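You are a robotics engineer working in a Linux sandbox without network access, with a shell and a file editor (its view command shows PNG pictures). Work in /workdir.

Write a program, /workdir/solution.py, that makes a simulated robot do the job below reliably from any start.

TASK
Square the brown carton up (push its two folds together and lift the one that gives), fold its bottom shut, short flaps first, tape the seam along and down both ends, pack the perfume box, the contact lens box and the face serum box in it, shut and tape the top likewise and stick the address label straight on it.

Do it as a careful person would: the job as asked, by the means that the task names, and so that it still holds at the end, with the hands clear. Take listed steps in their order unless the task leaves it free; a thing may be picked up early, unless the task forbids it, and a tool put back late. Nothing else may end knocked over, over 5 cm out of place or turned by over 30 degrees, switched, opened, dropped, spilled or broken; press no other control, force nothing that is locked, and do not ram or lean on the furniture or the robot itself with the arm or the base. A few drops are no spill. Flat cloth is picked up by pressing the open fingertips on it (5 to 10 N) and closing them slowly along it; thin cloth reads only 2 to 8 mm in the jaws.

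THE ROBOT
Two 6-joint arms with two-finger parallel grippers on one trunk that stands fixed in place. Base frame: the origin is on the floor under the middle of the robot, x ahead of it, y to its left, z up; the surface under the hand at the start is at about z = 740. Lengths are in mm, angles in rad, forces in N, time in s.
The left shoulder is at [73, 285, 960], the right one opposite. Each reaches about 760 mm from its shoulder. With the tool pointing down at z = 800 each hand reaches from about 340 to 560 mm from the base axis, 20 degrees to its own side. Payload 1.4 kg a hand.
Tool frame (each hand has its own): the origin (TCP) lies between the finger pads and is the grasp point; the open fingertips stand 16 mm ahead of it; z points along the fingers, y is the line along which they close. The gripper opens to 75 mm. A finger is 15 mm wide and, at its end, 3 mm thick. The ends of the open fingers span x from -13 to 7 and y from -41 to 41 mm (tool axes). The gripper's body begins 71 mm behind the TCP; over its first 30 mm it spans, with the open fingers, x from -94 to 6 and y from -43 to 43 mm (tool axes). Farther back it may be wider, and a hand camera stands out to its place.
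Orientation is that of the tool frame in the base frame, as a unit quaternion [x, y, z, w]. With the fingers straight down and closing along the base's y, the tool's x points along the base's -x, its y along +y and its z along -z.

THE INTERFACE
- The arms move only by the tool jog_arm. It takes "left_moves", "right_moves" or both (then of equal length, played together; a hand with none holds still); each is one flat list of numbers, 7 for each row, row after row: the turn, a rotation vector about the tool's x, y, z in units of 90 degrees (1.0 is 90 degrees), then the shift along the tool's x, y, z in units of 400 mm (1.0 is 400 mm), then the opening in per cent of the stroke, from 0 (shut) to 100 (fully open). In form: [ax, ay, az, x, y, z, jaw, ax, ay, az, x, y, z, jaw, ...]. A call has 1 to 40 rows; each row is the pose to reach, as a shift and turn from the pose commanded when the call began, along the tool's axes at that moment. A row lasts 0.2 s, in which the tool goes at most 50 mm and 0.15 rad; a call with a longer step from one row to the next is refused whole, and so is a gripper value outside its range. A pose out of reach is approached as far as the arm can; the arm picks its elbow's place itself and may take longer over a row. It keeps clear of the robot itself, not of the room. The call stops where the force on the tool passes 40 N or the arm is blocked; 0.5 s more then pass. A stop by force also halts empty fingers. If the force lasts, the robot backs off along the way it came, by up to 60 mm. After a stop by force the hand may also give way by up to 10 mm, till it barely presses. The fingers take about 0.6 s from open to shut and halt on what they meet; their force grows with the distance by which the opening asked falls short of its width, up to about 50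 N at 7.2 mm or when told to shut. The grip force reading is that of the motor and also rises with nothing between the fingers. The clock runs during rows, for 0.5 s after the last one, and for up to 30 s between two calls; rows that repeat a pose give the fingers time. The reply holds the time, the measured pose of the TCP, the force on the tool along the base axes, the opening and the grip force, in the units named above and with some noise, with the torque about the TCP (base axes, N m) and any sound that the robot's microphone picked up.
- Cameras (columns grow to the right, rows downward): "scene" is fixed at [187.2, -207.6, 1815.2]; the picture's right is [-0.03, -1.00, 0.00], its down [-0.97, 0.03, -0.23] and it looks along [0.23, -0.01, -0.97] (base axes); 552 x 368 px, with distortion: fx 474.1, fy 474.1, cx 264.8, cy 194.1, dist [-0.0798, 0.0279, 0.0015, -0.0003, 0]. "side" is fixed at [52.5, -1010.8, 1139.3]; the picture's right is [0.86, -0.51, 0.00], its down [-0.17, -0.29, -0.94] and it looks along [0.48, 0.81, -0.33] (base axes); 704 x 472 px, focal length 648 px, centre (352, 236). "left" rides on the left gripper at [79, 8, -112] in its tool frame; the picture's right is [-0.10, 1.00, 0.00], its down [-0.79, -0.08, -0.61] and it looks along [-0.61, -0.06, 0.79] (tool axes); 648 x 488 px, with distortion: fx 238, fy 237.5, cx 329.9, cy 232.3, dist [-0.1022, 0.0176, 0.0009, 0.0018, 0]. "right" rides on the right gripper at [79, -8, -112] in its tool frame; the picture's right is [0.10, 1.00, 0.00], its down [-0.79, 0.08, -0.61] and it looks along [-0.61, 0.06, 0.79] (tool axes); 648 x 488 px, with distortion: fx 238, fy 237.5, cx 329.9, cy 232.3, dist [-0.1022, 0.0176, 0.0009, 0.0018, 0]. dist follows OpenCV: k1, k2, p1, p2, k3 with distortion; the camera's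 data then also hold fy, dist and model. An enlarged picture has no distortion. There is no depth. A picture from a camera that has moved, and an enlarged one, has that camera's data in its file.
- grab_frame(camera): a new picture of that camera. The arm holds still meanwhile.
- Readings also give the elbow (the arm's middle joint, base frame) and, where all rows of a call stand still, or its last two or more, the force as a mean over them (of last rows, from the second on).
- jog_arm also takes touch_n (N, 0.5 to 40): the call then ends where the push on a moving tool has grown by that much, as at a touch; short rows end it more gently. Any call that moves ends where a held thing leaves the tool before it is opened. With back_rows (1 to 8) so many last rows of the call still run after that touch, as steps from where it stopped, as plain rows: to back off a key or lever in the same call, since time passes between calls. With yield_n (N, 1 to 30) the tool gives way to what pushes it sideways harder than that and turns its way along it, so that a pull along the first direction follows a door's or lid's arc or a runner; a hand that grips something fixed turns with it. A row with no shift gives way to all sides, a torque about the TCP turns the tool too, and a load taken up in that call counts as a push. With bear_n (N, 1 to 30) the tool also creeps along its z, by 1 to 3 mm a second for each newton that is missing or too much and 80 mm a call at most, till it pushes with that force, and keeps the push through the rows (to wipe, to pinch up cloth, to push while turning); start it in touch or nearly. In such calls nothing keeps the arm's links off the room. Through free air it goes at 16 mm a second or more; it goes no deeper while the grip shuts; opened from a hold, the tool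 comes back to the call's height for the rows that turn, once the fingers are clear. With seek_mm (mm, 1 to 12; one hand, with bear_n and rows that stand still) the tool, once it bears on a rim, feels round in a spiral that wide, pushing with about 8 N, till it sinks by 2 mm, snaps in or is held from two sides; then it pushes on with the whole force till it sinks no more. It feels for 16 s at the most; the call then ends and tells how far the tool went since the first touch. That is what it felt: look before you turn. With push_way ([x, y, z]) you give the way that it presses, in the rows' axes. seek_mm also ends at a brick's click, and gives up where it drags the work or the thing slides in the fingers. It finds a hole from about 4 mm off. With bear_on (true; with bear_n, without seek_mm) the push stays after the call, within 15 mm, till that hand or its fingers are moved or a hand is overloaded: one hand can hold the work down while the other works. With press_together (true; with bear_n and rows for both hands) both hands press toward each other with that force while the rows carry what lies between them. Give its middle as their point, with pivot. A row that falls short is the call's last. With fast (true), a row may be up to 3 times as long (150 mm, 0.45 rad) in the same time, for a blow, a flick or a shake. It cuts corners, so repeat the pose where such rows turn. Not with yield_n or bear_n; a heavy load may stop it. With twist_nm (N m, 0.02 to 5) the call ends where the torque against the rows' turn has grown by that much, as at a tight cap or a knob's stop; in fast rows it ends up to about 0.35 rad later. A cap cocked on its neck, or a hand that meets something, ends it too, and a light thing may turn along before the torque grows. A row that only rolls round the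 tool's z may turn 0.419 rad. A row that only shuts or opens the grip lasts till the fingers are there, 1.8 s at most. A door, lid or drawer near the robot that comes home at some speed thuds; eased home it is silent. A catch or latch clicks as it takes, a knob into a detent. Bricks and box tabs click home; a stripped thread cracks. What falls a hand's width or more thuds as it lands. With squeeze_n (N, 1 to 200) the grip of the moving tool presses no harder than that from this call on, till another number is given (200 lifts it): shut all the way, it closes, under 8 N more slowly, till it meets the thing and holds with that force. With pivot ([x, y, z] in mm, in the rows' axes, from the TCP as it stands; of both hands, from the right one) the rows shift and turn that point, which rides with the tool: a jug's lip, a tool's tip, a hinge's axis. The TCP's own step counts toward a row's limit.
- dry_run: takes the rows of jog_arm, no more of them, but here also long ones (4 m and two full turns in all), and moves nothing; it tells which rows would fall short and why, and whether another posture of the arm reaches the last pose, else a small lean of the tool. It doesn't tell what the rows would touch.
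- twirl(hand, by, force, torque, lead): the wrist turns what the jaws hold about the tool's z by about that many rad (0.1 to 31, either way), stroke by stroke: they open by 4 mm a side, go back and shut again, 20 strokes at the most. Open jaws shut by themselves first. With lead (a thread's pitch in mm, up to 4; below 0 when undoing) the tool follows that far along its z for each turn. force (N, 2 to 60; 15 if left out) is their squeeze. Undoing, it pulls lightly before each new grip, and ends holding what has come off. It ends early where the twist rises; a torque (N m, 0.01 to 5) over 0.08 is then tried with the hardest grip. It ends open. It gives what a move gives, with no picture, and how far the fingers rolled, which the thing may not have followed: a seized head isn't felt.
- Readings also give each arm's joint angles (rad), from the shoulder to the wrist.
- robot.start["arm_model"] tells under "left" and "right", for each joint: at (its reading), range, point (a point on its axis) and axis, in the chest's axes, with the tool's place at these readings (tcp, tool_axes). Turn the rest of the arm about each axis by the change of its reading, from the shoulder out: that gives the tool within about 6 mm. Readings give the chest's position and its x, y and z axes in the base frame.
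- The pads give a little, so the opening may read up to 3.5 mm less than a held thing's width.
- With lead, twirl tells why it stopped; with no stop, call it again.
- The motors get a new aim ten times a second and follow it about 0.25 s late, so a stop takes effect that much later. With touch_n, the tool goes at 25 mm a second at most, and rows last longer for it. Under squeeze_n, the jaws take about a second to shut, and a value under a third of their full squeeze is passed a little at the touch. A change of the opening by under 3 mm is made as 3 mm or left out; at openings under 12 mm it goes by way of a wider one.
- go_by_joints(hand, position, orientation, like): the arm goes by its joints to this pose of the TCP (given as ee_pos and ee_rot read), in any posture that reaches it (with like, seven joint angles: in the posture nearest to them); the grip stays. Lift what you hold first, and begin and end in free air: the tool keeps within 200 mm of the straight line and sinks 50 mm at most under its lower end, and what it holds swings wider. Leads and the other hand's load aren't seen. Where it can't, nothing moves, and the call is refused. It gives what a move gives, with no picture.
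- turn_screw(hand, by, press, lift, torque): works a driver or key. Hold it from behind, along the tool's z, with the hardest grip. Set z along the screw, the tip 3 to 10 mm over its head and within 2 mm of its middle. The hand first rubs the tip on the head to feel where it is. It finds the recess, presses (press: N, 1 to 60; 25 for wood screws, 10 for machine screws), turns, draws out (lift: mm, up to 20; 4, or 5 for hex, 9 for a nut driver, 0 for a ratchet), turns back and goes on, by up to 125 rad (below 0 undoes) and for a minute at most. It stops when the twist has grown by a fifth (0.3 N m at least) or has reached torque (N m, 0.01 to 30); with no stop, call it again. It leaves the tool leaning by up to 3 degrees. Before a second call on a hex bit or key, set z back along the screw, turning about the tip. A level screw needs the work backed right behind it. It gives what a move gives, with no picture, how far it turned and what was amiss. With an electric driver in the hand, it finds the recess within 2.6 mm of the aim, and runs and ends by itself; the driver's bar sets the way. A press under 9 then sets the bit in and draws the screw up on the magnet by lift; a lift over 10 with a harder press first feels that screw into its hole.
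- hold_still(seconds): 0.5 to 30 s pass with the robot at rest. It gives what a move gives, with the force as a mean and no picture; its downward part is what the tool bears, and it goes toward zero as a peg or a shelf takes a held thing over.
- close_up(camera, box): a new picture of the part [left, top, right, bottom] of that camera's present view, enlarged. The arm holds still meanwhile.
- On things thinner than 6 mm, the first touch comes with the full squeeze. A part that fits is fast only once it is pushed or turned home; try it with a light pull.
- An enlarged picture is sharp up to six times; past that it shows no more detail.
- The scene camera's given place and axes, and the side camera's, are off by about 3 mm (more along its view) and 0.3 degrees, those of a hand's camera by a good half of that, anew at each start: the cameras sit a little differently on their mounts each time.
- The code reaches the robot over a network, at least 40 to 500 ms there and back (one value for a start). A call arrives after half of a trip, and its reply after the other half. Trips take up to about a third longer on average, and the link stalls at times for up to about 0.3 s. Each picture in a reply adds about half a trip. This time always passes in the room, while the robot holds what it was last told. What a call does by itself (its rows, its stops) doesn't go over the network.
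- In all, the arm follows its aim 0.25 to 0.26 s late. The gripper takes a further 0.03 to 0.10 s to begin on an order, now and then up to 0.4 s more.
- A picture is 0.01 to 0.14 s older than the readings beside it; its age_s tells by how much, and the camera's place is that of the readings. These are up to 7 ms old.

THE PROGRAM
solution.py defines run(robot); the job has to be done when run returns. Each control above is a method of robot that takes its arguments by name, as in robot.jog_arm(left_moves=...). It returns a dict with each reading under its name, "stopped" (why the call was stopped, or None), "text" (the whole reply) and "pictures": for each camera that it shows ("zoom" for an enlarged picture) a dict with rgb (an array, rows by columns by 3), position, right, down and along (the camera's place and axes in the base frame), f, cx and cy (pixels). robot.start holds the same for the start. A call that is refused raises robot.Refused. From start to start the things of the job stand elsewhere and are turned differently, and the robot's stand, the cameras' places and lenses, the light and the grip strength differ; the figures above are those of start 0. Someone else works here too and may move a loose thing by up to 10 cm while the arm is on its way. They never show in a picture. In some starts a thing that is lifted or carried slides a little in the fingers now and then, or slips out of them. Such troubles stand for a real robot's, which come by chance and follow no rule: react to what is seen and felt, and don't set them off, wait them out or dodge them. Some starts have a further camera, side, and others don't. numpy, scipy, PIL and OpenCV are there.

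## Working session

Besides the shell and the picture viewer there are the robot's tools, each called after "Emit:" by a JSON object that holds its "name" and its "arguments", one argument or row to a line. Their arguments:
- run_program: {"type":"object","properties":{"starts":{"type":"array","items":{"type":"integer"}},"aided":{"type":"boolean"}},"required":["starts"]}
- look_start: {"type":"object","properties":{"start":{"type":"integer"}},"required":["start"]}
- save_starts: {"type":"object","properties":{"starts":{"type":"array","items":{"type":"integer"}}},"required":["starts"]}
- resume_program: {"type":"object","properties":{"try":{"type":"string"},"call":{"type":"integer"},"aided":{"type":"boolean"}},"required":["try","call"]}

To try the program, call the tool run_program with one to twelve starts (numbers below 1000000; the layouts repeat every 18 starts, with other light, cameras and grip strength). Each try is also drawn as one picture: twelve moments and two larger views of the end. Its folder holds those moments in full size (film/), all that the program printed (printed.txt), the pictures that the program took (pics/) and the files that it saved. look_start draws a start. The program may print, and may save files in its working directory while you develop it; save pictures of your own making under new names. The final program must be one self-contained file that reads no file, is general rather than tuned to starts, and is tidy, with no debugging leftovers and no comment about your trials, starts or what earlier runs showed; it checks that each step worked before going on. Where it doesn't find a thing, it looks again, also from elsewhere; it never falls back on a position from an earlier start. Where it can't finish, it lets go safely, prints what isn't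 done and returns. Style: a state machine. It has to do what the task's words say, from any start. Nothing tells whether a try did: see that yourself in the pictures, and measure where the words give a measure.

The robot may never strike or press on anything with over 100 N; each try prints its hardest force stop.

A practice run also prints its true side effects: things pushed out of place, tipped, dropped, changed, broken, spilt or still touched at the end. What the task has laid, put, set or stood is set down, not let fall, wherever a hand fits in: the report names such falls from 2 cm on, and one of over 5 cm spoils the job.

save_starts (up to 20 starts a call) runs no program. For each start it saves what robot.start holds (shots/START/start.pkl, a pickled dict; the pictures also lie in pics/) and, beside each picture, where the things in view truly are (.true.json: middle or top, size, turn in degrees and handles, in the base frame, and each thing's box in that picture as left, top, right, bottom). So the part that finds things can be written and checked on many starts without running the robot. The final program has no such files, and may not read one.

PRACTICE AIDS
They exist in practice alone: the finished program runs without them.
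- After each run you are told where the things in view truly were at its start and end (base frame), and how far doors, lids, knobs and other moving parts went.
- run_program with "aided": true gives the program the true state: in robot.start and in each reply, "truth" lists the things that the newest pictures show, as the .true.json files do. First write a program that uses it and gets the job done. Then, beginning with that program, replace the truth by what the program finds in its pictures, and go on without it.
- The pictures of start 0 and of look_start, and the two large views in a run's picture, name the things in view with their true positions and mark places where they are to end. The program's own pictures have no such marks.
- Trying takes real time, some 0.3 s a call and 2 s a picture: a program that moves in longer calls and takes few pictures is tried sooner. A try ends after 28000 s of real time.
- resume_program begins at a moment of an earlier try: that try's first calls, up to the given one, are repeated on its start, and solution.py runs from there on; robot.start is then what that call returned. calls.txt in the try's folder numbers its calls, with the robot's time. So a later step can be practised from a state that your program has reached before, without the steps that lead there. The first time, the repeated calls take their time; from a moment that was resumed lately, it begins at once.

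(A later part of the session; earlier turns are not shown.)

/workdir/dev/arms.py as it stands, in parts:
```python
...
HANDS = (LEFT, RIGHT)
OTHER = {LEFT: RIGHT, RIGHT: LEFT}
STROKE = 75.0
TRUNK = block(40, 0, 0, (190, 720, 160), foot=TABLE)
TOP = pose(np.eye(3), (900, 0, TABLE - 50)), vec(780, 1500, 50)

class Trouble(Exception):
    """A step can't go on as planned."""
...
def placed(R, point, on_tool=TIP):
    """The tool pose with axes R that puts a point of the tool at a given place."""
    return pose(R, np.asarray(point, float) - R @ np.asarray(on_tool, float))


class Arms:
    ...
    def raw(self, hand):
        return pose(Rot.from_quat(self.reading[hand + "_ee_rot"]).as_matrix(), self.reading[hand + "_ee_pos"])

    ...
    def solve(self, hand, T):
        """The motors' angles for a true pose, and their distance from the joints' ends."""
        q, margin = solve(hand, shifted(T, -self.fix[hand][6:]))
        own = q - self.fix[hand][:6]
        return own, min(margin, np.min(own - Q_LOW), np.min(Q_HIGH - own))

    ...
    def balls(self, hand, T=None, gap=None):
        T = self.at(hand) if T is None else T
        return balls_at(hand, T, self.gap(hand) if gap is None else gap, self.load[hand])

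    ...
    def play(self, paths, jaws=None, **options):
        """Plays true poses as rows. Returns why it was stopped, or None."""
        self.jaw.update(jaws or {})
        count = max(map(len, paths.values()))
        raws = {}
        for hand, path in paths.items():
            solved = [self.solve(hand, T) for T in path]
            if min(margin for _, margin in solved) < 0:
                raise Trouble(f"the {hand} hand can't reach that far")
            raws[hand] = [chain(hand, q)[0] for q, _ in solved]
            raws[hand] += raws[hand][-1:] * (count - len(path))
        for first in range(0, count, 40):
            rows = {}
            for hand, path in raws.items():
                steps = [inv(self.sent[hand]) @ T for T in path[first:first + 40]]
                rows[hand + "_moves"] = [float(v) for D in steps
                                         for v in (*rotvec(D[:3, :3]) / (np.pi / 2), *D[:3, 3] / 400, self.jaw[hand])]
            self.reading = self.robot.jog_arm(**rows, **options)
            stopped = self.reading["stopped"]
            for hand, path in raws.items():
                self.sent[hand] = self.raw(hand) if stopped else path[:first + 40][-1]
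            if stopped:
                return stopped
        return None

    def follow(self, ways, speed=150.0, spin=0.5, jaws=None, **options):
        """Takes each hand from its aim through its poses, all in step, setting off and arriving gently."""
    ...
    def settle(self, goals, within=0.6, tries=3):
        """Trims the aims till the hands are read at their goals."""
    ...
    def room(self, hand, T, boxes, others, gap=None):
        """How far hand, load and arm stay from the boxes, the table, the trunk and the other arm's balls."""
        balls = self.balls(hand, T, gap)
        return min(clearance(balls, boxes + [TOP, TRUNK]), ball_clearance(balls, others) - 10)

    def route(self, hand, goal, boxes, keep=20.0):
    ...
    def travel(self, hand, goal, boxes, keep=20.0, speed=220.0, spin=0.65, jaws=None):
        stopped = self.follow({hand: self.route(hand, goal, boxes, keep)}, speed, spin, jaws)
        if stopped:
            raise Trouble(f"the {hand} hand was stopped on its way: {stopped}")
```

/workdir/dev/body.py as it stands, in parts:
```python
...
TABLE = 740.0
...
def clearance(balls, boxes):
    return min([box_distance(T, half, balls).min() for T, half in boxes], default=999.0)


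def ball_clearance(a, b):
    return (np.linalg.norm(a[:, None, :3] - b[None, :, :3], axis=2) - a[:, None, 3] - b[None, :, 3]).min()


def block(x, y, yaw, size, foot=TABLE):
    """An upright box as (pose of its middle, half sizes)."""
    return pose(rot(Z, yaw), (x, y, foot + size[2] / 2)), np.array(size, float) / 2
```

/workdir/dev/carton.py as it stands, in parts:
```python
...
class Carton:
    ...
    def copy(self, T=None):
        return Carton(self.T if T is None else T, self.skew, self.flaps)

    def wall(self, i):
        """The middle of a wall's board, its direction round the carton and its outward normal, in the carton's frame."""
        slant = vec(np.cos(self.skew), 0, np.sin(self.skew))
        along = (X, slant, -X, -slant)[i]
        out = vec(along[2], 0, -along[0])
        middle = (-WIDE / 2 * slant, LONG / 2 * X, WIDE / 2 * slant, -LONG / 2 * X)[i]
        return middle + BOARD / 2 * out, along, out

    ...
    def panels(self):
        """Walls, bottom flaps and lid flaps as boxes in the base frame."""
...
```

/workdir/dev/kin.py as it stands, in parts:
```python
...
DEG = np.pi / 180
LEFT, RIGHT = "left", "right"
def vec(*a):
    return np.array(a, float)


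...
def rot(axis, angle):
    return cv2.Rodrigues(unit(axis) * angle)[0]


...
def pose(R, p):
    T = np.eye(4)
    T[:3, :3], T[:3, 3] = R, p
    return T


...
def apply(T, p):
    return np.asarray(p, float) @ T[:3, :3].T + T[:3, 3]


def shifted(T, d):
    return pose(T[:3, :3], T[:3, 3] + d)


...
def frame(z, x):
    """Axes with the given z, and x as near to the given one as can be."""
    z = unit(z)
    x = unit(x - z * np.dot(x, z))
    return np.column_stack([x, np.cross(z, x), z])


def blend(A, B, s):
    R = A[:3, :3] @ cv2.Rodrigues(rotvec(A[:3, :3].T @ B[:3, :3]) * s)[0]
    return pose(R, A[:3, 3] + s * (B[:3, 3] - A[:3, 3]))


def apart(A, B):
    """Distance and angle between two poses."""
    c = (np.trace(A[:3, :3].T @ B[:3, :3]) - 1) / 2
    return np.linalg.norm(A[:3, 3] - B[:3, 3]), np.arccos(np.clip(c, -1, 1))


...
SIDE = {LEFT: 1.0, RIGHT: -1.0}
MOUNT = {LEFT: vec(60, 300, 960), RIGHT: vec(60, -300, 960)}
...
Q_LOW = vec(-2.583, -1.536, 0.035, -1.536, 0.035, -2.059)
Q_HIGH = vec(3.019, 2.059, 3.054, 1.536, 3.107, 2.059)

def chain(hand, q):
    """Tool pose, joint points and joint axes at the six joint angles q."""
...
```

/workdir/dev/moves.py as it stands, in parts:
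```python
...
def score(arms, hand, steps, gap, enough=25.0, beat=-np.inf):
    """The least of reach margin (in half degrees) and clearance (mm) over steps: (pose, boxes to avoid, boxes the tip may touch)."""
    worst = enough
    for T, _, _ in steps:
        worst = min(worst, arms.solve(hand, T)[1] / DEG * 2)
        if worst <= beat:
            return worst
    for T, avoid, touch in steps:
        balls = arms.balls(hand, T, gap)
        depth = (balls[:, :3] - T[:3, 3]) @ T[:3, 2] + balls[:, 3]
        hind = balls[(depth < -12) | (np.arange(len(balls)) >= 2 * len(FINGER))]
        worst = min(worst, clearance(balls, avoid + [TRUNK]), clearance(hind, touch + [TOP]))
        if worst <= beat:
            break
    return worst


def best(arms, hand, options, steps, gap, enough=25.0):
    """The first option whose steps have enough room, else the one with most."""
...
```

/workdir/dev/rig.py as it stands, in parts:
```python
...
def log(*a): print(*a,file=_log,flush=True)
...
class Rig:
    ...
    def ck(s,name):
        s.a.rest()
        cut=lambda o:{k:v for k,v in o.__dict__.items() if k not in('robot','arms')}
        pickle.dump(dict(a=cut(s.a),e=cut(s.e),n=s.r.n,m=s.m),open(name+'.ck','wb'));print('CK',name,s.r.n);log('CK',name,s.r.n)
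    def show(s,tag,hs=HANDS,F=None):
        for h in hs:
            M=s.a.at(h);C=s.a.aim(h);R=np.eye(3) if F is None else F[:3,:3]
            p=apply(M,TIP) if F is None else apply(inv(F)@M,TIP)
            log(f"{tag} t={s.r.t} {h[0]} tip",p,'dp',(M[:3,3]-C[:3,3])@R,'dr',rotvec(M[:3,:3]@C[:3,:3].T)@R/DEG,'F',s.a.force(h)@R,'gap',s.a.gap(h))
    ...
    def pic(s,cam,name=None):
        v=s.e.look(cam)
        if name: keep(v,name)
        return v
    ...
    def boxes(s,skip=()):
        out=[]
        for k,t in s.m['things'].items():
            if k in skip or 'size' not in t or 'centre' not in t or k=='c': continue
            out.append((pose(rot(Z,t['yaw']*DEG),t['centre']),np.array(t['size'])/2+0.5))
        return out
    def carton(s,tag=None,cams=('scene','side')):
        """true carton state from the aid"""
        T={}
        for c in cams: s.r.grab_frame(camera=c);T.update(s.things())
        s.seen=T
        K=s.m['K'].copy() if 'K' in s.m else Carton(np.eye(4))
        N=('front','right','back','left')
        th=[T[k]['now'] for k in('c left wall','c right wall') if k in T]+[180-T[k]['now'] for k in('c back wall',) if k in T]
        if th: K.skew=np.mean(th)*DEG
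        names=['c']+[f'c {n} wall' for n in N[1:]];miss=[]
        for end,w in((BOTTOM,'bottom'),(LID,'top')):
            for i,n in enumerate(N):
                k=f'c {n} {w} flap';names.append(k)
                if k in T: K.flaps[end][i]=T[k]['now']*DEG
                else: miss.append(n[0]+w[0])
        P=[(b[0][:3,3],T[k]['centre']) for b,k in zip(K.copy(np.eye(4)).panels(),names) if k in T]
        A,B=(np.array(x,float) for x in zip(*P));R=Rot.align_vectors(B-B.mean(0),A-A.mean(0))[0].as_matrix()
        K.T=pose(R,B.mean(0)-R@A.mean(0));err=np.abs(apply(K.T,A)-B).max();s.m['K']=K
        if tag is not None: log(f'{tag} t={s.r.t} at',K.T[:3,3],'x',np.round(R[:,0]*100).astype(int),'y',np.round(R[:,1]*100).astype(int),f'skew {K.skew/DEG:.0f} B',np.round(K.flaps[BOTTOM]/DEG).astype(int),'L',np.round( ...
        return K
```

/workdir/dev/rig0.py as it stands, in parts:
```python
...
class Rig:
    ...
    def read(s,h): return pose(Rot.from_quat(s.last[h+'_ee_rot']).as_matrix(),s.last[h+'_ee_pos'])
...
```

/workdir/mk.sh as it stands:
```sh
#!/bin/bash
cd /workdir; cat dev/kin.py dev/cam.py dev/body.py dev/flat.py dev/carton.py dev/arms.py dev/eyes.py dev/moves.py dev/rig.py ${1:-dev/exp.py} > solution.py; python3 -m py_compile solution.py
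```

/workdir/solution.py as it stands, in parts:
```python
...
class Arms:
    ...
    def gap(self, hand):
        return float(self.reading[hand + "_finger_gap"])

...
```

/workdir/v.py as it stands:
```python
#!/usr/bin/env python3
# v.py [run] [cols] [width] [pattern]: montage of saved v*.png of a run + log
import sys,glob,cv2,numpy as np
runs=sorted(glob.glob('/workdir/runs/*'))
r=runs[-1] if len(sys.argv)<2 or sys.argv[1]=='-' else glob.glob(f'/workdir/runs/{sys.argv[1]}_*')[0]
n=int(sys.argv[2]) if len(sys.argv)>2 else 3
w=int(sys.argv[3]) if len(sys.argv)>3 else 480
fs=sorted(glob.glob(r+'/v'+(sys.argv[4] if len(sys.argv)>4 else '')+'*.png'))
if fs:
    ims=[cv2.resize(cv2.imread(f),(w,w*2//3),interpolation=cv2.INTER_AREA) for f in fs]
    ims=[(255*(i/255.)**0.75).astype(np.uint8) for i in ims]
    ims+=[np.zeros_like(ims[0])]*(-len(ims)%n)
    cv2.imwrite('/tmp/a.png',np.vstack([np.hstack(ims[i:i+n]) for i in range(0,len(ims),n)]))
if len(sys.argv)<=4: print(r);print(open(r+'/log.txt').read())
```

```bash
cd /workdir; python3 - <<'EOF'
import re
s=open('dev/arms.py').read()
s=s.replace("""TRUNK = block(40, 0, 0, (190, 720, 160), foot=TABLE)
""","""BODY = [block(30, 0, 0, (260, 850, 125))] + [block(*MOUNT[h][:2], 0, (104, 92, 250)) for h in HANDS]
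""")
s=s.replace("""        return min(clearance(balls, boxes + [TOP, TRUNK]), ball_clearance(balls, others) - 10)
""","""        return min(clearance(balls, boxes + [TOP] + BODY), ball_clearance(balls, others) - 10, own_clearance(hand, T, balls))
""")
s=s.replace("""            stopped = self.reading["stopped"]
            for hand, path in raws.items():
                self.sent[hand] = self.raw(hand) if stopped else path[:first + 40][-1]
""","""            stopped, short = self.reading["stopped"], "out of reach" in self.reading["text"]
            for hand, path in raws.items():
                self.sent[hand] = self.raw(hand) if stopped or short else path[:first + 40][-1]
            if short:
                raise Trouble("an arm fell short of its way")
""")
open('dev/arms.py','w').write(s)
s=open('dev/body.py').read()
s=s.replace('''def block(''','''def own_clearance(hand, T, balls):
    """How far the hand and wrist stay from their own upper arm."""
    _, p, _ = chain(hand, solve(hand, T)[0])
    return ball_clearance(balls[:-5], np.array([np.r_[p[1] + s * (p[2] - p[1]), 36] for s in (0, 0.2, 0.4, 0.6)]))


def block(''')
open('dev/body.py','w').write(s)
s=open('dev/kin.py').read()
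s=s.replace("Q_HIGH = vec(3.019, 2.059, 3.054,","Q_HIGH = vec(3.019, 2.059, 2.96,")
open('dev/kin.py','w').write(s)
s=open('dev/moves.py').read()
s=s.replace("clearance(balls, avoid + [TRUNK]), clearance(hind, touch + [TOP]))","clearance(balls, avoid + BODY), clearance(hind, touch + [TOP]), own_clearance(hand, T, balls))")
open('dev/moves.py','w').write(s)
EOF
grep -n TRUNK dev/*.py
cat > dev/x_flip.py <<'EOF'
def flip(g,K,goal,boxes,squeeze=8.,driver=LEFT,verbose=True):
    a=g.a
    S=np.linspace(0,1,9)
    def carried(s):
        T=blend(K.T,goal,s);low=min((B[2,3]-np.abs(B[2,:3])@h) for B,h in K.copy(T).panels())
        return shifted(T,Z*(TABLE-low+18*min(1,4*s,4*(1-s))))
    Ts=[carried(s) for s in S];Ks=[K.copy(T).panels() for T in Ts]
    side={h:np.sign(K.T[1,0])*SIDE[h] for h in HANDS}
    def spot(h,at,out):
        m,along,o=K.wall(1 if side[h]>0 else 3)
        return m+o*(1.8+out)+at[0]*Y+at[1]*along*side[h],-o
    def path(h,o,at,out):
        beta,e,sx=o;p,n=spot(h,at,out)
        ev=np.cos(e*DEG)*Y+np.sin(e*DEG)*np.cross(n,Y);z=n*np.cos(beta*DEG)+ev*np.sin(beta*DEG)
        R=frame(z,rot(z,sx*DEG)@ev);c=vec(-1.5+6.5*np.clip(R[:,0]@n*10,-1,1),0,16);H=placed(R,p,c)
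        if h==driver: return [T@H for T in Ts]
        R0=Ts[0][:3,:3]
        return [placed(between(R0[:,0],T[:3,0])@R0@R,apply(T,p),c) for T in Ts]
    gaps={driver:64,OTHER[driver]:0}
    opts={driver:[(b,e,sx) for b in(0,8,15) for e in(0,180) for sx in(0,180)],OTHER[driver]:[(b,e,sx) for b in(10,18) for e in range(0,360,30) for sx in range(0,360,45)]}
    top=None
    for at in [(0,0),(0,20),(0,-20),(25,0),(-25,0),(25,20),(-25,20),(25,-20),(-25,-20)]:
        ch={h:best(a,h,opts[h],lambda o:[(T,boxes,P) for T,P in zip(path(h,o,at,0)[::2],Ks[::2])],gaps[h],20) for h in HANDS}
        v=min(c[1] for c in ch.values())
        if top is None or v>top[0]+1: top=(v,at,ch)
        if v>=20: break
    v,at,ch=top;log('flip',top);ch={h:c[0] for h,c in ch.items()}
    for h in HANDS: a.travel(h,path(h,ch[h],at,30)[0],boxes+K.panels(),jaws={h:gaps[h]/.75})
    pre={h:path(h,ch[h],at,7)[0] for h in HANDS};a.follow({h:[pre[h]] for h in HANDS},speed=60);a.settle(pre)
    a.follow({h:path(h,ch[h],at,-squeeze)[:1] for h in HANDS},speed=25);g.show('squeezed')
    for i in (2,4,6,8):
        a.follow({h:path(h,ch[h],at,-squeeze)[i-1:i+1] for h in HANDS},speed=70,spin=.4)
        if verbose:
            g.show(str(i));N=g.carton(str(i));log('   off',apart(N.T,Ts[i])[0],apart(N.T,Ts[i])[1]/DEG)
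            if i==4: g.pic('side','mid')
            if apart(N.T,Ts[i])[0]>25: raise SystemExit
    a.follow({h:path(h,ch[h],at,35)[-1:] for h in HANDS},speed=30)
    return g.carton('flipped')
def between(p,q):
    c=np.cross(p,q);s=np.linalg.norm(c)
    return np.eye(3) if s<1e-6 else rot(c,np.arctan2(s,p@q))
def standing(x,y,yaw,up,xsign=-1):
    ux=rot(Z,yaw*DEG)@(xsign*Y);return pose(np.column_stack([ux,up*Z,np.cross(ux,up*Z)]),(x,y,TABLE+127))
EOF
cat > dev/exp0.py <<'EOF'
def run(robot):
    g=Rig(robot,('018','f'));K=g.carton('start')
    K=flip(g,K,standing(380,-120,0,-1),g.boxes());g.pic('side','S');g.ck('g')
EOF
cat dev/x_flip.py dev/exp0.py > dev/exp.py; ./mk.sh
```

```text
dev/exp0.py:13:        c=clearance(b,[TRUNK]+col)
```

Emit:
{"name": "resume_program", "arguments": {
  "try": "018_start8",
  "call": 155,
  "aided": true
}}

```text
start 8: the program crashed; ended at 150 s after 2 calls; force stops 0; side effects: none; picture: runs/023_start8/film.png
truly, at the start (base frame, mm): brown carton middle [340.0, -108.0, 742.0], turned -79.0 degrees; perfume box middle [357.0, 194.0, 758.0], turned 119.0 degrees; brown carton inside top [296.0, -117.0, 818.0], turned -79.0 degrees; contact lens box middle [272.0, 184.0, 753.0], turned 95.0 degrees; face serum box middle [526.0, 264.0, 757.0], turned -100.0 degrees; address label middle [535.0, 101.0, 815.0], turned -118.0 degrees; brown carton left wall middle [334.0, -79.0, 748.0], turned to 2.0 degrees (shut 90.0, open 0.0); brown carton left bottom flap middle [251.0, -96.0, 748.0], turned to 0.0 degrees (shut 90.0, open 0.0); brown carton front bottom flap middle [253.0, -126.0, 742.0], turned to 0.0 degrees (shut 90.0, open 0.0); brown carton left top flap middle [417.0, -62.0, 748.0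], turned to 0.0 degrees (shut 90.0, open 0.0); brown carton back wall middle [370.0, -255.0, 751.0], turned to 178.0 degrees (shut 90.0, open 0.0); brown carton front top flap middle [427.0, -91.0, 742.0], turned to 0.0 degrees (shut 90.0, open 0.0); brown carton back bottom flap middle [283.0, -273.0, 751.0], turned to 0.0 degrees (shut 90.0, open 0.0); brown carton right wall middle [376.0, -285.0, 744.0], turned to 2.0 degrees (shut 90.0, open 0.0); brown carton right bottom flap middle [293.0, -302.0, 744.0], turned to -0.0 degrees (shut 90.0, open 0.0); brown carton back top flap middle [457.0, -238.0, 751.0], turned to 0.0 degrees (shut 90.0, open 0.0)
truly, at the end (base frame, mm): brown carton middle [334.0, -113.0, 742.0], turned -79.0 degrees; perfume box middle [357.0, 194.0, 758.0], turned 119.0 degrees; brown carton inside top [290.0, -122.0, 818.0], turned -79.0 degrees; contact lens box middle [272.0, 184.0, 753.0], turned 95.0 degrees; face serum box middle [526.0, 264.0, 757.0], turned -100.0 degrees; address label middle [535.0, 101.0, 815.0], turned -118.0 degrees; brown carton back wall middle [335.0, -118.0, 895.0], turned to 91.9 degrees (shut 90.0, open 0.0); brown carton back bottom flap middle [248.0, -135.0, 895.0], turned to 0.0 degrees (shut 90.0, open 0.0); brown carton right wall middle [355.0, -220.0, 819.0], turned to 88.1 degrees (shut 90.0, open 0.0); brown carton right bottom flap middle [272.0, -237.0, 818.0], turned to -0.0 degrees (shut 90.0, open 0.0); brown carton back top flap middle [422.0, -100.0, 895.0], turned to 0.0 degrees (shut 90.0, open 0.0); brown carton right top flap middle [438.0, -203.0, 818.0], turned to -0.0 degrees (shut 90.0, open 0.0); brown carton left wall middle [313.0, -10.0, 819.0], turned to 88.1 degrees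 (shut 90.0, open 0.0); brown carton front bottom flap middle [247.0, -130.0, 742.0], turned to 0.5 degrees (shut 90.0, open 0.0); brown carton left bottom flap middle [230.0, -27.0, 819.0], turned to 0.0 degrees (shut 90.0, open 0.0); brown carton left top flap middle [397.0, 6.0, 819.0], turned to 0.0 degrees (shut 90.0, open 0.0)
truly, parts that move: brown carton left wall turns from 90 (shut) to 0 (open) degrees: 2 at the start, 2 to 88.1 on the way, 88.1 at the end; brown carton left bottom flap turns from 90 (shut) to 0 (open) degrees: 0 at the start, 0 to 0 on the way, 0 at the end; brown carton front bottom flap turns from 90 (shut) to 0 (open) degrees: 0 at the start, 0 to 0.5 on the way, 0.5 at the end; brown carton left top flap turns from 90 (shut) to 0 (open) degrees: 0 at the start, 0 to 0 on the way, 0 at the end; brown carton back wall turns from 90 (shut) to 0 (open) degrees: 178 at the start, 91.9 to 178 on the way, 91.9 at the end; brown carton front top flap turns from 90 (shut) to 0 (open) degrees: 0 at the start, 0 to 0 on the way, 0 at the end; brown carton back bottom flap turns from 90 (shut) to 0 (open) degrees: 0 at the start, 0 to 0 on the way, 0 at the end; brown carton right wall turns from 90 (shut) to 0 (open) degrees: 2 at the start, 2 to 88.1 on the way, 88.1 at the end
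Traceback (most recent call last):
  File "solution.py", line 921, in run
    K=flip(g,K,standing(380,-120,0,-1),g.boxes());g.pic('side','S');g.ck('g')
  File "solution.py", line 903, in flip
    for h in HANDS: a.travel(h,path(h,ch[h],at,30)[0],boxes+K.panels(),jaws={h:gaps[h]/.75})
                    ~~~~~~~~^^^^^^^^^^^^^^^^^^^^^^^^^^^^^^^^^^^^^^^^^^^^^^^^^^^^^^^^^^^^^^^^
  File "solution.py", line 645, in travel
    stopped = self.follow({hand: self.route(hand, goal, boxes, keep)}, speed, spin, jaws)
                                 ~~~~~~~~~~^^^^^^^^^^^^^^^^^^^^^^^^^
  File "solution.py", line 604, in route
    raise Trouble(f"the {hand} hand can't reach that far")
<run_path>.Trouble: the left hand can't reach that far
```

```bash
cd /workdir; ./v.py - 2 640
```

```text
/workdir/runs/023_start8
start t=0 at [ 334.3 -115.2  818.5] x [ 20 -98   0] y [98 20  0] skew 88 B [0 0 0 0] L [0 0 0 0] e1 ft
flip (np.float64(-50.15602351017004), (25, 20), {'left': ((15, 0, 180), np.float64(-50.15602351017004)), 'right': ((18, 60, 270), np.float64(11.768328008542293))})
```

```bash
cd /workdir; cat > dev/fake.py <<'EOF'
#!/usr/bin/env python3
"""Runs solution.py against an ideal kinematic robot (no physics); pictures are blank."""
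import sys,os,numpy as np,time
os.makedirs('/tmp/fake',exist_ok=True);os.chdir('/tmp/fake')
G={'__name__':'sol_'};exec(compile(open('/workdir/solution.py').read(),'solution.py','exec'),G)
Rot,pose,Rig,View=G['Rot'],G['pose'],G['Rig'],G['View']
class Fake:
    class Refused(Exception): pass
    start={}
    def bind(s,a): s.T={h:a.sent[h].copy() for h in('left','right')};s.gap={h:a.jaw[h]*.75 for h in s.T};s.t=0;s.trace=[]
    def read(s):
        r={'stopped':None,'text':'','time':round(s.t,1)}
        for h,T in s.T.items():
            r[h+'_ee_pos']=T[:3,3];r[h+'_ee_rot']=Rot.from_matrix(T[:3,:3]).as_quat();r[h+'_finger_gap']=s.gap[h];r[h+'_wrist_force']=[0,0,0];r[h+'_grasp_force']=0;r[h+'_torque']=[0,0,0]
        return r
    def jog_arm(s,**k):
        for h in s.T:
            if h+'_moves' in k:
                rows=np.reshape(k[h+'_moves'],(-1,7));T0=s.T[h];last=T0;assert len(rows)<=40
                for r in rows:
                    T=T0@pose(Rot.from_rotvec(r[:3]*np.pi/2).as_matrix(),r[3:6]*400);d,an=G['apart'](T,last);last=T
                    assert d<=50 and an<=.15,(d,an)
                s.T[h]=T;s.gap[h]=rows[-1,6]*.75
        s.t+=.2*len(rows)+.7
        return s.read()
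    def hold_still(s,seconds): s.t+=seconds;return s.read()
F=Fake();init=Rig.__init__
def _init(s,robot,resume=None): init(s,robot,resume);F.bind(s.a);s.fake=True
Rig.__init__=_init
Rig.zoom=lambda *a,**k:None;Rig.pic=lambda *a,**k:None;Rig.angles=lambda *a,**k:{};Rig.ck=lambda *a:None;Rig.show=lambda *a,**k:None
Rig.carton=lambda s,*a,expect=None,**k:(s.m.__setitem__('K',expect) if expect is not None else None) or s.m['K'].copy()
t=time.time()
try: G['run'](F)
finally: print(open('log.txt').read()[-5000:]);print('cpu',round(time.time()-t,1),'sim',round(F.t))
EOF
sed -i "s/def carton(s,tag=None,cams=('scene','side')):/def carton(s,tag=None,cams=('scene','side'),expect=None):/" dev/rig.py
cat > dev/x_flip.py <<'EOF'
def axle(g,K,at,h,tilt,twist,out,yaw=0):
    """closed tip at a point of the short wall, leaning down by tilt; twist lifts one end of the tip's edge"""
    side=np.sign(K.T[1,0])*SIDE[h];m,along,o=K.wall(1 if side>0 else 3)
    p=apply(K.T,m+o*(1.8+out)+at[0]*Y+at[1]*along*side);n=-K.T[:3,:3]@o
    z=n*np.cos(tilt*DEG)-Z*np.sin(tilt*DEG);R=frame(z,np.cross(Z,n)*SIDE[h]*-1)
    R=rot(Z,twist*DEG*SIDE[h])@R
    c=vec(-1.5+6.5*np.clip(R[:,0]@n*10,-1,1),2*np.sign(R[:,1]@n),16)
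    return placed(R,p,c)
def standing(x,y,yaw,up,xsign=-1):
    ux=rot(Z,yaw*DEG)@(xsign*Y);return pose(np.column_stack([ux,up*Z,np.cross(ux,up*Z)]),(x,y,TABLE+127))
EOF
cat > dev/exp0.py <<'EOF'
def run(robot):
    g=Rig(robot,('018','f'));K=g.carton('start');a=g.a;boxes=g.boxes()
    for tilt,twist,sq in ((30,12,9),(45,12,9),(58,12,10),(45,0,9)):
        at=(-35,25);P=lambda out,up=0:{h:[shifted(axle(g,K,at,h,tilt,twist,out),up*Z)] for h in HANDS}
        for h in HANDS:
            log(h,a.solve(h,P(0)[h][0])[0]/DEG,P(0)[h][0][:3,0]*100)
            a.travel(h,P(30)[h][0],boxes+K.panels(),keep=10,jaws={h:0})
        a.follow(P(6),speed=60);a.follow(P(-sq),speed=25);g.show(f'sq {tilt} {twist}')
        a.follow(P(-sq,45),speed=40);g.show('up');g.carton('up');g.pic('side','up')
        a.follow(P(-sq,0),speed=40);g.carton('down');a.follow(P(30),speed=40);K=g.carton('free')
EOF
cat dev/x_flip.py dev/exp0.py > dev/exp.py; ./mk.sh; python3 dev/fake.py
```

```text
left [ 37.4  16.7 154.4 -46.6  64.6  72.9] [-91.9 -39.5   0. ]
right [-15.6  35.8 113.8  56.7  33.3 -30.4] [-100.     1.3    0. ]
left [ 40.3   9.7 143.1 -14.2  71.4  69.4] [-91.9 -39.5   0. ]
right [-10.6  24.7 118.5  47.5  46.2 -15.1] [-100.     1.3    0. ]
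left [ 43.   11.3 130.6   8.3  77.4  68.4] [-91.9 -39.5   0. ]
right [ -4.6  18.4 119.8  44.7  58.8  -5.5] [-100.     1.3    0. ]
left [ 38.1  13.3 137.1  -7.   62.5  57.3] [-98.1 -19.5   0. ]
right [ -7.9  30.2 110.6  58.6  48.6 -27.6] [-98.1 -19.5   0. ]

cpu 0.2 sim 50
```

Emit:
{"name": "resume_program", "arguments": {
  "try": "018_start8",
  "call": 155,
  "aided": true
}}

```text
start 8: the program ran to its end; ended at 205 s after 58 calls; force stops 0; side effects: none; picture: runs/024_start8/film.png
truly, at the start (base frame, mm): brown carton middle [340.0, -108.0, 742.0], turned -79.0 degrees; perfume box middle [357.0, 194.0, 758.0], turned 119.0 degrees; brown carton inside top [296.0, -117.0, 818.0], turned -79.0 degrees; contact lens box middle [272.0, 184.0, 753.0], turned 95.0 degrees; face serum box middle [526.0, 264.0, 757.0], turned -100.0 degrees; address label middle [535.0, 101.0, 815.0], turned -118.0 degrees; brown carton left wall middle [334.0, -79.0, 748.0], turned to 2.0 degrees (shut 90.0, open 0.0); brown carton left bottom flap middle [251.0, -96.0, 748.0], turned to 0.0 degrees (shut 90.0, open 0.0); brown carton front bottom flap middle [253.0, -126.0, 742.0], turned to 0.0 degrees (shut 90.0, open 0.0); brown carton left top flap middle [417.0, -62.0, 748.0], turned to 0.0 degrees (shut 90.0, open 0.0); brown carton back wall middle [370.0, -255.0, 751.0], turned to 178.0 degrees (shut 90.0, open 0.0); brown carton front top flap middle [427.0, -91.0, 742.0], turned to 0.0 degrees (shut 90.0, open 0.0); brown carton back bottom flap middle [283.0, -273.0, 751.0], turned to 0.0 degrees (shut 90.0, open 0.0); brown carton right wall middle [376.0, -285.0, 744.0], turned to 2.0 degrees (shut 90.0, open 0.0); brown carton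 right bottom flap middle [293.0, -302.0, 744.0], turned to -0.0 degrees (shut 90.0, open 0.0); brown carton back top flap middle [457.0, -238.0, 751.0], turned to 0.0 degrees (shut 90.0, open 0.0)
truly, at the end (base frame, mm): brown carton middle [319.0, -51.0, 742.0], turned -79.0 degrees; perfume box middle [357.0, 194.0, 758.0], turned 119.0 degrees; brown carton inside top [275.0, -59.0, 818.0], turned -79.0 degrees; contact lens box middle [272.0, 184.0, 753.0], turned 95.0 degrees; face serum box middle [526.0, 264.0, 757.0], turned -100.0 degrees; address label middle [535.0, 101.0, 815.0], turned -118.0 degrees; brown carton left wall middle [304.0, 27.0, 814.0], turned to 68.0 degrees (shut 90.0, open 0.0); brown carton right wall middle [344.0, -183.0, 813.0], turned to 68.0 degrees (shut 90.0, open 0.0); brown carton right bottom flap middle [260.0, -199.0, 812.0], turned to -0.0 degrees (shut 90.0, open 0.0); brown carton left bottom flap middle [220.0, 11.0, 814.0], turned to 0.0 degrees (shut 90.0, open 0.0); brown carton left top flap middle [387.0, 43.0, 814.0], turned to 0.0 degrees (shut 90.0, open 0.0); brown carton right top flap middle [427.0, -167.0, 812.0], turned to -0.0 degrees (shut 90.0, open 0.0); brown carton back wall middle [329.0, -106.0, 885.0], turned to 112.0 degrees (shut 90.0, open 0.0); brown carton back bottom flap middle [242.0, -122.0, 885.0], turned to 0.0 degrees (shut 90.0, open 0.0); brown carton front bottom flap middle [231.0, -67.0, 742.0], turned to 0.5 degrees (shut 90.0, open 0.0); brown carton back top flap middle [416.0, -89.0, 885.0], turned to 0.0 degrees (shut 90.0, open 0.0)
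truly, parts that move: brown carton left wall turns from 90 (shut) to 0 (open) degrees: 2 at the start, 2 to 88.1 on the way, 68 at the end; brown carton left bottom flap turns from 90 (shut) to 0 (open) degrees: 0 at the start, 0 to 0 on the way, 0 at the end; brown carton front bottom flap turns from 90 (shut) to 0 (open) degrees: 0 at the start, 0 to 0.5 on the way, 0.5 at the end; brown carton left top flap turns from 90 (shut) to 0 (open) degrees: 0 at the start, 0 to 0 on the way, 0 at the end; brown carton back wall turns from 90 (shut) to 0 (open) degrees: 178 at the start, 91.9 to 178 on the way, 112 at the end; brown carton front top flap turns from 90 (shut) to 0 (open) degrees: 0 at the start, 0 to 0.2 on the way, 0.2 at the end; brown carton back bottom flap turns from 90 (shut) to 0 (open) degrees: 0 at the start, 0 to 0 on the way, 0 at the end; brown carton right wall turns from 90 (shut) to 0 (open) degrees: 2 at the start, 2 to 88.1 on the way, 68 at the end
```

```bash
cd /workdir; ./v.py - 2 640
```

```text
/workdir/runs/024_start8
start t=0 at [ 334.3 -115.2  818.5] x [ 20 -98   0] y [98 20  0] skew 88 B [0 0 0 0] L [0 0 0 0] e1 ft
left [ 37.4  16.7 154.4 -46.5  64.6  72.9] [-91.8 -39.5   0. ]
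right [-15.6  35.9 113.8  56.7  33.3 -30.4] [-100.     1.2   -0. ]
sq 30 12 t=158.3 l tip [281.7 -16.9 833.9] dp [-3.   5.1 -7.4] dr [2.  1.  0.2] F [-3.6  9.4  1.8] gap 0.0
sq 30 12 t=158.3 r tip [ 328.4 -228.7  834. ] dp [ 3.6 -6.9 -7.4] dr [-1.4 -2.5  0.7] F [ 3.4 -9.2 -1.4] gap 0.0
up t=160.3 l tip [284.9 -22.2 884. ] dp [-0.  -0.  -2.7] dr [ 0.7 -0.3  0.1] F [ 0.1  1.7 -3.4] gap 0.0
up t=160.3 r tip [ 324.6 -226.   880.2] dp [ 0.  -4.2 -6.2] dr [-1.5 -0.9  0.9] F [ 0.3 -3.2 -2.8] gap 0.0
up t=160.3 at [ 329.1 -109.5  835.8] x [ 16 -97  18] y [99 16  0] skew 70 B [0 0 0 0] L [0 0 0 0] e1 
down t=162.9 at [328.7 -99.  811.5] x [ 16 -99   5] y [99 16  0] skew 53 B [0 0 0 0] L [0 0 0 0] e1 ft
free t=165.1 at [327.4 -96.  808. ] x [ 16 -99   0] y [99 16  0] skew 59 B [0 0 0 0] L [0 0 0 0] e1 ft
left [ 41.9  13.2 130.4   9.1  76.6  65.2] [-93.3 -36.1   0. ]
right [-14.9  34.1 120.6  46.6  33.1 -24.8] [-99.9   4.9  -0. ]
sq 45 12 t=171.8 l tip [280.4  -7.2 824.2] dp [-2.4  4.4 -1.5] dr [ 0.6  0.5 -0.3] F [-2.4  7.   3.1] gap 0.0
sq 45 12 t=171.8 r tip [ 319.2 -218.9  824. ] dp [ 3.3 -4.1 -6. ] dr [-1.5 -2.   0.9] F [ 4.5 -6.7 -3.6] gap 0.0
up t=173.8 l tip [283.4 -10.  868.2] dp [ 0.5  1.6 -2.5] dr [ 0.4  0.1 -0.1] F [ 0.6  1.2 -2.6] gap 0.0
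up t=173.8 r tip [ 316.3 -217.3  870.2] dp [ 0.5 -2.6 -4.9] dr [-1.1 -0.6  0.7] F [-0.4 -1.8 -4.3] gap 0.0
up t=173.8 at [325.  -93.7 828.6] x [ 18 -97  13] y [98 18  0] skew 64 B [0 0 0 0] L [0 0 0 0] e1 
down t=176.4 at [326.8 -86.  802.8] x [ 17 -98   4] y [99 17  0] skew 45 B [0 0 0 0] L [0 0 0 0] e1 ft
free t=178.6 at [323.7 -76.  807.2] x [ 16 -99   0] y [99 16  0] skew 58 B [0 0 0 0] L [0 0 0 0] e1 ft
left [ 41.7  13.5 126.1  20.3  80.   63.7] [-93.1 -36.5  -0. ]
right [ -2.6  18.6 127.5  34.6  52.8  -1. ] [-99.9   4.5   0. ]
sq 58 12 t=184.2 l tip [276.1  13.4 827.6] dp [-2.7  6.3  3.5] dr [ 0.7  0.9 -0.6] F [-2.  13.3 15.9] gap 0.0
sq 58 12 t=184.2 r tip [ 316.5 -211.5  820.8] dp [  3.8 -15.6  -9. ] dr [-4.7 -1.7  1.5] F [  4.2 -14.8  -0.1] gap 0.0
up t=186.3 l tip [277.4  12.8 865.4] dp [-1.6  5.5 -3.7] dr [ 1.4  0.2 -0.2] F [-0.3  1.1 -3.2] gap 0.0
up t=186.3 r tip [ 313.7 -199.4  871.2] dp [ 1.1 -4.1 -4.1] dr [-1.7 -0.5  0.6] F [-0.6 -1.1 -2.8] gap 0.0
up t=186.3 at [322.1 -78.8 833.3] x [ 18 -98  10] y [98 17 -5] skew 70 B [0 0 0 0] L [0 0 0 0] e1 ft
down t=188.9 at [324.5 -80.8 814.5] x [ 18 -98   0] y [98 18  0] skew 71 B [0 0 0 0] L [0 0 0 0] e1 
free t=191.0 at [324.6 -81.2 814.5] x [ 18 -98   0] y [98 18  0] skew 71 B [0 0 0 0] L [0 0 0 0] e1 
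left [ 37.1  10.7 134.5   6.6  66.5  52.3] [-98.4 -18.1   0. ]
right [ -6.5  33.2 114.   55.8  40.2 -28.8] [-98.4 -18.1   0. ]
sq 45 0 t=197.5 l tip [268.2  10.1 831.9] dp [-3.5  5.7 -2.9] dr [ 1.6  0.6 -0.4] F [-2.9  6.7  2.7] gap 0.0
sq 45 0 t=197.5 r tip [ 310.1 -201.6  832.6] dp [ 1.7 -6.1 -5.3] dr [-1.5 -1.3  0.9] F [ 2.8 -6.7 -1.6] gap 0.0
up t=199.5 l tip [271.8   7.  877.4] dp [-0.1  2.7 -2.6] dr [ 0.7 -0.2 -0. ] F [ 1.1  1.2 -3.2] gap 0.0
up t=199.5 r tip [ 309.  -198.4  878.3] dp [ 0.7 -3.  -4.7] dr [-1.1 -0.6  0.6] F [ 0.6 -1.5 -3.3] gap 0.0
up t=199.5 at [323.6 -77.8 832. ] x [ 19 -97  15] y [98 19  0] skew 69 B [0 0 0 0] L [0 0 0 0] e1 ft
down t=202.1 at [324.  -77.5 813.5] x [ 19 -98   0] y [98 19  0] skew 68 B [0 0 0 0] L [0 0 0 0] e1 ft
free t=204.3 at [323.7 -78.1 813.3] x [ 19 -98   0] y [98 19  0] skew 68 B [0 0 0 0] L [0 0 0 0] e1 ft
```

View /tmp/a.png

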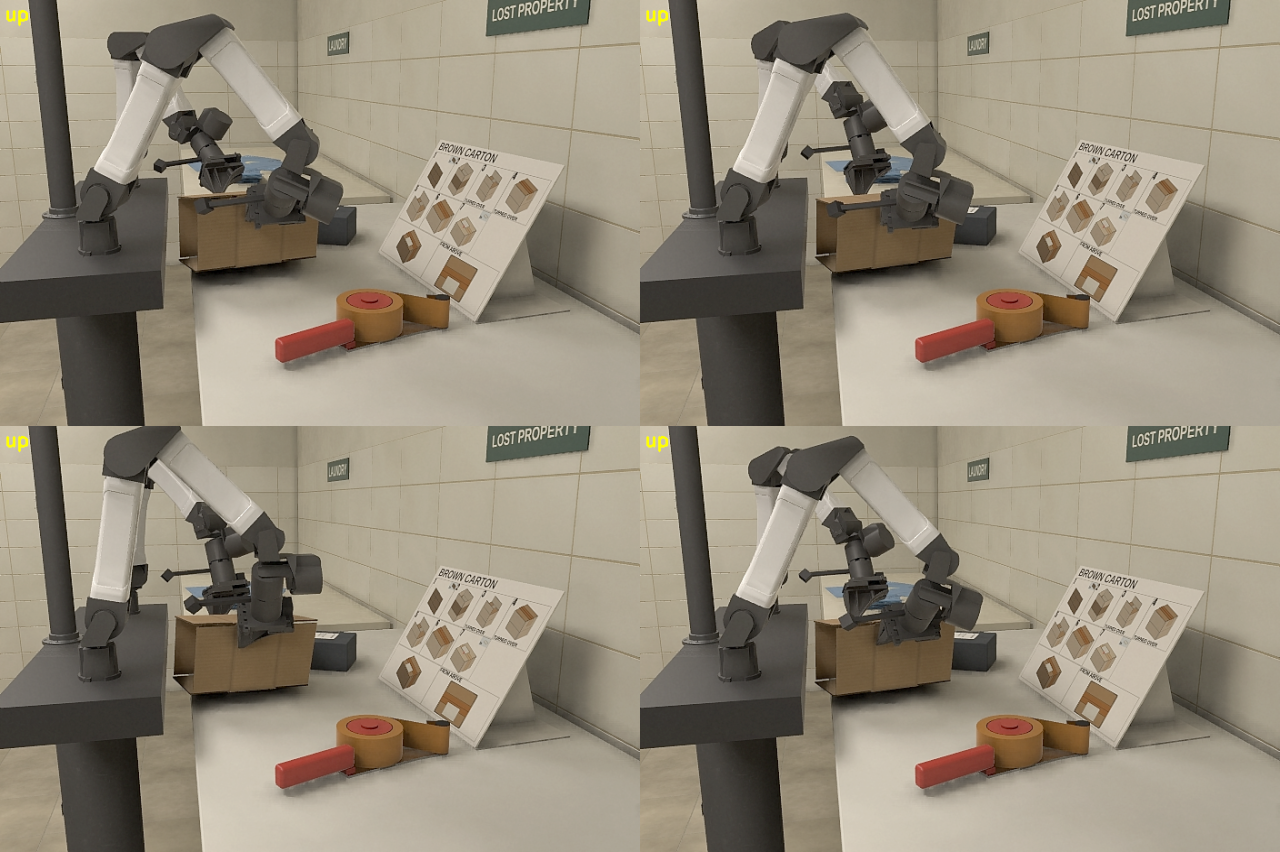

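```bash
cd /workdir; cat > dev/exp0.py <<'EOF'
def run(robot):
    g=Rig(robot,('018','f'));K=g.carton('start');a=g.a;boxes=g.boxes()
    for o in ({LEFT:(20,10),RIGHT:(3,0)},{LEFT:(22,0),RIGHT:(15,0)},{LEFT:(30,0),RIGHT:(30,0)}):
        at=(0,10);P=lambda out,dy=0,dz=0:{h:[shifted(axle(g,K,at,h,*o[h],out),dy*K.T[:3,1]+dz*Z)] for h in HANDS}
        for h in HANDS:
            log(h,a.solve(h,P(0)[h][0])[0]/DEG,P(0)[h][0][:3,0]*100)
            a.travel(h,P(25)[h][0],boxes+K.panels(),keep=10,jaws={h:0})
        a.follow(P(7),speed=60);a.settle({h:T[0] for h,T in P(7).items()});g.show('pre',F=K.T)
        a.follow(P(-5),speed=20);g.show(f'sq {o}',F=K.T);g.carton('sq')
        a.follow(P(-5,20),speed=20);g.show('out',F=K.T);g.carton('out')
        a.follow(P(-5,0),speed=20);g.show('back',F=K.T);g.carton('back')
        a.follow(P(-5,0,15),speed=20);g.show('up',F=K.T);g.carton('up')
        a.follow(P(-5,0,0),speed=20);a.follow(P(25),speed=40);K=g.carton('free')
EOF
cat dev/x_flip.py dev/exp0.py > dev/exp.py; ./mk.sh; python3 dev/fake.py
```

```text
left [ 29.6  34.1 150.8 -68.2  53.3  72.5] [-93.2 -36.3   0. ]
right [-13.1  78.5  71.5 117.7  26.2 -88.1] [-98.1 -19.5   0. ]

cpu 0.1 sim 4Traceback (most recent call last):
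  File "/workdir/dev/fake.py", line 33, in <module>
    try: G['run'](F)
         ~~~~~~~~^^^
  File "solution.py", line 892, in run
    a.travel(h,P(25)[h][0],boxes+K.panels(),keep=10,jaws={h:0})
    ~~~~~~~~^^^^^^^^^^^^^^^^^^^^^^^^^^^^^^^^^^^^^^^^^^^^^^^^^^^
  File "solution.py", line 645, in travel
    stopped = self.follow({hand: self.route(hand, goal, boxes, keep)}, speed, spin, jaws)
                                 ~~~~~~~~~~^^^^^^^^^^^^^^^^^^^^^^^^^
  File "solution.py", line 604, in route
    raise Trouble(f"the {hand} hand can't reach that far")
sol_.Trouble: the right hand can't reach that far
```

```bash
cd /workdir; sed -i 's/RIGHT:(3,0)/RIGHT:(4,13)/; s/RIGHT:(15,0)/RIGHT:(18,6)/' dev/exp0.py; cat dev/x_flip.py dev/exp0.py > dev/exp.py; ./mk.sh; python3 dev/fake.py 2>&1 | tail -12
```

```text
  File "/workdir/dev/fake.py", line 33, in <module>
    try: G['run'](F)
         ~~~~~~~~^^^
  File "solution.py", line 892, in run
    a.travel(h,P(25)[h][0],boxes+K.panels(),keep=10,jaws={h:0})
    ~~~~~~~~^^^^^^^^^^^^^^^^^^^^^^^^^^^^^^^^^^^^^^^^^^^^^^^^^^^
  File "solution.py", line 645, in travel
    stopped = self.follow({hand: self.route(hand, goal, boxes, keep)}, speed, spin, jaws)
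                                 ~~~~~~~~~~^^^^^^^^^^^^^^^^^^^^^^^^^
  File "solution.py", line 604, in route
    raise Trouble(f"the {hand} hand can't reach that far")
sol_.Trouble: the right hand can't reach that far
```

```bash
cd /workdir; python3 dev/fake.py 2>&1 | grep -E "^(left|right)"; sed -i 's/RIGHT:(4,13)/RIGHT:(12,13)/' dev/exp0.py; cat dev/x_flip.py dev/exp0.py > dev/exp.py; ./mk.sh; python3 dev/fake.py 2>&1 | grep -E "^(left|right|cpu|sol_)"
```

```text
left [ 29.6  34.1 150.8 -68.2  53.3  72.5] [-93.2 -36.3   0. ]
right [-16.5  72.   84.6 105.9  16.7 -82.9] [-100.    3.   -0.]
left [ 29.6  34.1 150.8 -68.2  53.3  72.5] [-93.2 -36.3   0. ]
right [-16.1  60.1  93.8  81.7  19.2 -57. ] [-100.    3.   -0.]
cpu 0.1 sim 4
sol_.Trouble: the right hand can't reach that far
```

```bash
cd /workdir; sed -i 's/RIGHT:(12,13)/RIGHT:(16,14)/; s/RIGHT:(18,6)/RIGHT:(22,8)/' dev/exp0.py; cat dev/x_flip.py dev/exp0.py > dev/exp.py; ./mk.sh; python3 dev/fake.py 2>&1 | grep -E "^(left|right|cpu|sol_)"
```

```text
left [ 29.6  34.1 150.8 -68.2  53.3  72.5] [-93.2 -36.3   0. ]
right [-16.   54.1  99.3  70.2  20.9 -45.4] [-99.9   4.8   0. ]
left [ 27.9  31.9 144.3 -51.7  44.   62.8] [-98.1 -19.5   0. ]
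right [-13.5  52.1  96.2  70.7  27.7 -42.3] [-99.8  -5.7   0. ]
left [ 29.5  25.5 141.  -33.7  49.1  57.8] [-98.1 -19.5   0. ]
right [-10.2  49.1  94.3  71.4  36.7 -40.5] [-98.1 -19.5   0. ]
cpu 0.2 sim 49
```

Emit:
{"name": "resume_program", "arguments": {
  "try": "018_start8",
  "call": 155,
  "aided": true
}}

```text
start 8: the program crashed; ended at 176 s after 25 calls; force stops 0; side effects: lp gun is still touched; picture: runs/025_start8/film.png
truly, at the start (base frame, mm): brown carton middle [340.0, -108.0, 742.0], turned -79.0 degrees; perfume box middle [357.0, 194.0, 758.0], turned 119.0 degrees; brown carton inside top [296.0, -117.0, 818.0], turned -79.0 degrees; contact lens box middle [272.0, 184.0, 753.0], turned 95.0 degrees; face serum box middle [526.0, 264.0, 757.0], turned -100.0 degrees; address label middle [535.0, 101.0, 815.0], turned -118.0 degrees; brown carton left wall middle [334.0, -79.0, 748.0], turned to 2.0 degrees (shut 90.0, open 0.0); brown carton left bottom flap middle [251.0, -96.0, 748.0], turned to 0.0 degrees (shut 90.0, open 0.0); brown carton front bottom flap middle [253.0, -126.0, 742.0], turned to 0.0 degrees (shut 90.0, open 0.0); brown carton left top flap middle [417.0, -62.0, 748.0], turned to 0.0 degrees (shut 90.0, open 0.0); brown carton back wall middle [370.0, -255.0, 751.0], turned to 178.0 degrees (shut 90.0, open 0.0); brown carton front top flap middle [427.0, -91.0, 742.0], turned to 0.0 degrees (shut 90.0, open 0.0); brown carton back bottom flap middle [283.0, -273.0, 751.0], turned to 0.0 degrees (shut 90.0, open 0.0); brown carton right wall middle [376.0, -285.0, 744.0], turned to 2.0 degrees (shut 90.0, open 0.0); brown carton right bottom flap middle [293.0, -302.0, 744.0], turned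 to -0.0 degrees (shut 90.0, open 0.0); brown carton back top flap middle [457.0, -238.0, 751.0], turned to 0.0 degrees (shut 90.0, open 0.0)
truly, at the end (base frame, mm): brown carton middle [332.0, -82.0, 742.0], turned -80.0 degrees; perfume box middle [357.0, 194.0, 758.0], turned 119.0 degrees; contact lens box middle [272.0, 184.0, 753.0], turned 95.0 degrees; face serum box middle [526.0, 264.0, 757.0], turned -100.0 degrees; address label middle [535.0, 101.0, 815.0], turned -118.0 degrees; brown carton left wall middle [318.0, -3.0, 814.0], turned to 69.1 degrees (shut 90.0, open 0.0); brown carton right wall middle [355.0, -213.0, 813.0], turned to 69.1 degrees (shut 90.0, open 0.0); brown carton left bottom flap middle [234.0, -17.0, 814.0], turned to 0.0 degrees (shut 90.0, open 0.0); brown carton right bottom flap middle [271.0, -228.0, 813.0], turned to -0.0 degrees (shut 90.0, open 0.0); brown carton right top flap middle [439.0, -198.0, 813.0], turned to -0.0 degrees (shut 90.0, open 0.0); brown carton left top flap middle [401.0, 12.0, 814.0], turned to 0.0 degrees (shut 90.0, open 0.0); brown carton back wall middle [341.0, -134.0, 886.0], turned to 110.9 degrees (shut 90.0, open 0.0); brown carton back bottom flap middle [254.0, -149.0, 886.0], turned to 0.0 degrees (shut 90.0, open 0.0); brown carton back top flap middle [428.0, -119.0, 886.0], turned to 0.0 degrees (shut 90.0, open 0.0); brown carton front bottom flap middle [244.0, -97.0, 742.0], turned to 0.5 degrees (shut 90.0, open 0.0); brown carton front top flap middle [419.0, -66.0, 742.0], turned to 0.0 degrees (shut 90.0, open 0.0)
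truly, parts that move: brown carton left wall turns from 90 (shut) to 0 (open) degrees: 2 at the start, 2 to 88.1 on the way, 69.1 at the end; brown carton left bottom flap turns from 90 (shut) to 0 (open) degrees: 0 at the start, 0 to 0 on the way, 0 at the end; brown carton front bottom flap turns from 90 (shut) to 0 (open) degrees: 0 at the start, 0 to 0.5 on the way, 0.5 at the end; brown carton left top flap turns from 90 (shut) to 0 (open) degrees: 0 at the start, 0 to 0 on the way, 0 at the end; brown carton back wall turns from 90 (shut) to 0 (open) degrees: 178 at the start, 91.9 to 178 on the way, 110.9 at the end; brown carton front top flap turns from 90 (shut) to 0 (open) degrees: 0 at the start, 0 to 0 on the way, 0 at the end; brown carton back bottom flap turns from 90 (shut) to 0 (open) degrees: 0 at the start, 0 to 0 on the way, 0 at the end; brown carton right wall turns from 90 (shut) to 0 (open) degrees: 2 at the start, 2 to 88.1 on the way, 69.1 at the end
Traceback (most recent call last):
  File "solution.py", line 892, in run
    a.travel(h,P(25)[h][0],boxes+K.panels(),keep=10,jaws={h:0})
    ~~~~~~~~^^^^^^^^^^^^^^^^^^^^^^^^^^^^^^^^^^^^^^^^^^^^^^^^^^^
  File "solution.py", line 645, in travel
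    stopped = self.follow({hand: self.route(hand, goal, boxes, keep)}, speed, spin, jaws)
                                 ~~~~~~~~~~^^^^^^^^^^^^^^^^^^^^^^^^^
  File "solution.py", line 604, in route
    raise Trouble(f"the {hand} hand can't reach that far")
<run_path>.Trouble: the right hand can't reach that far
```

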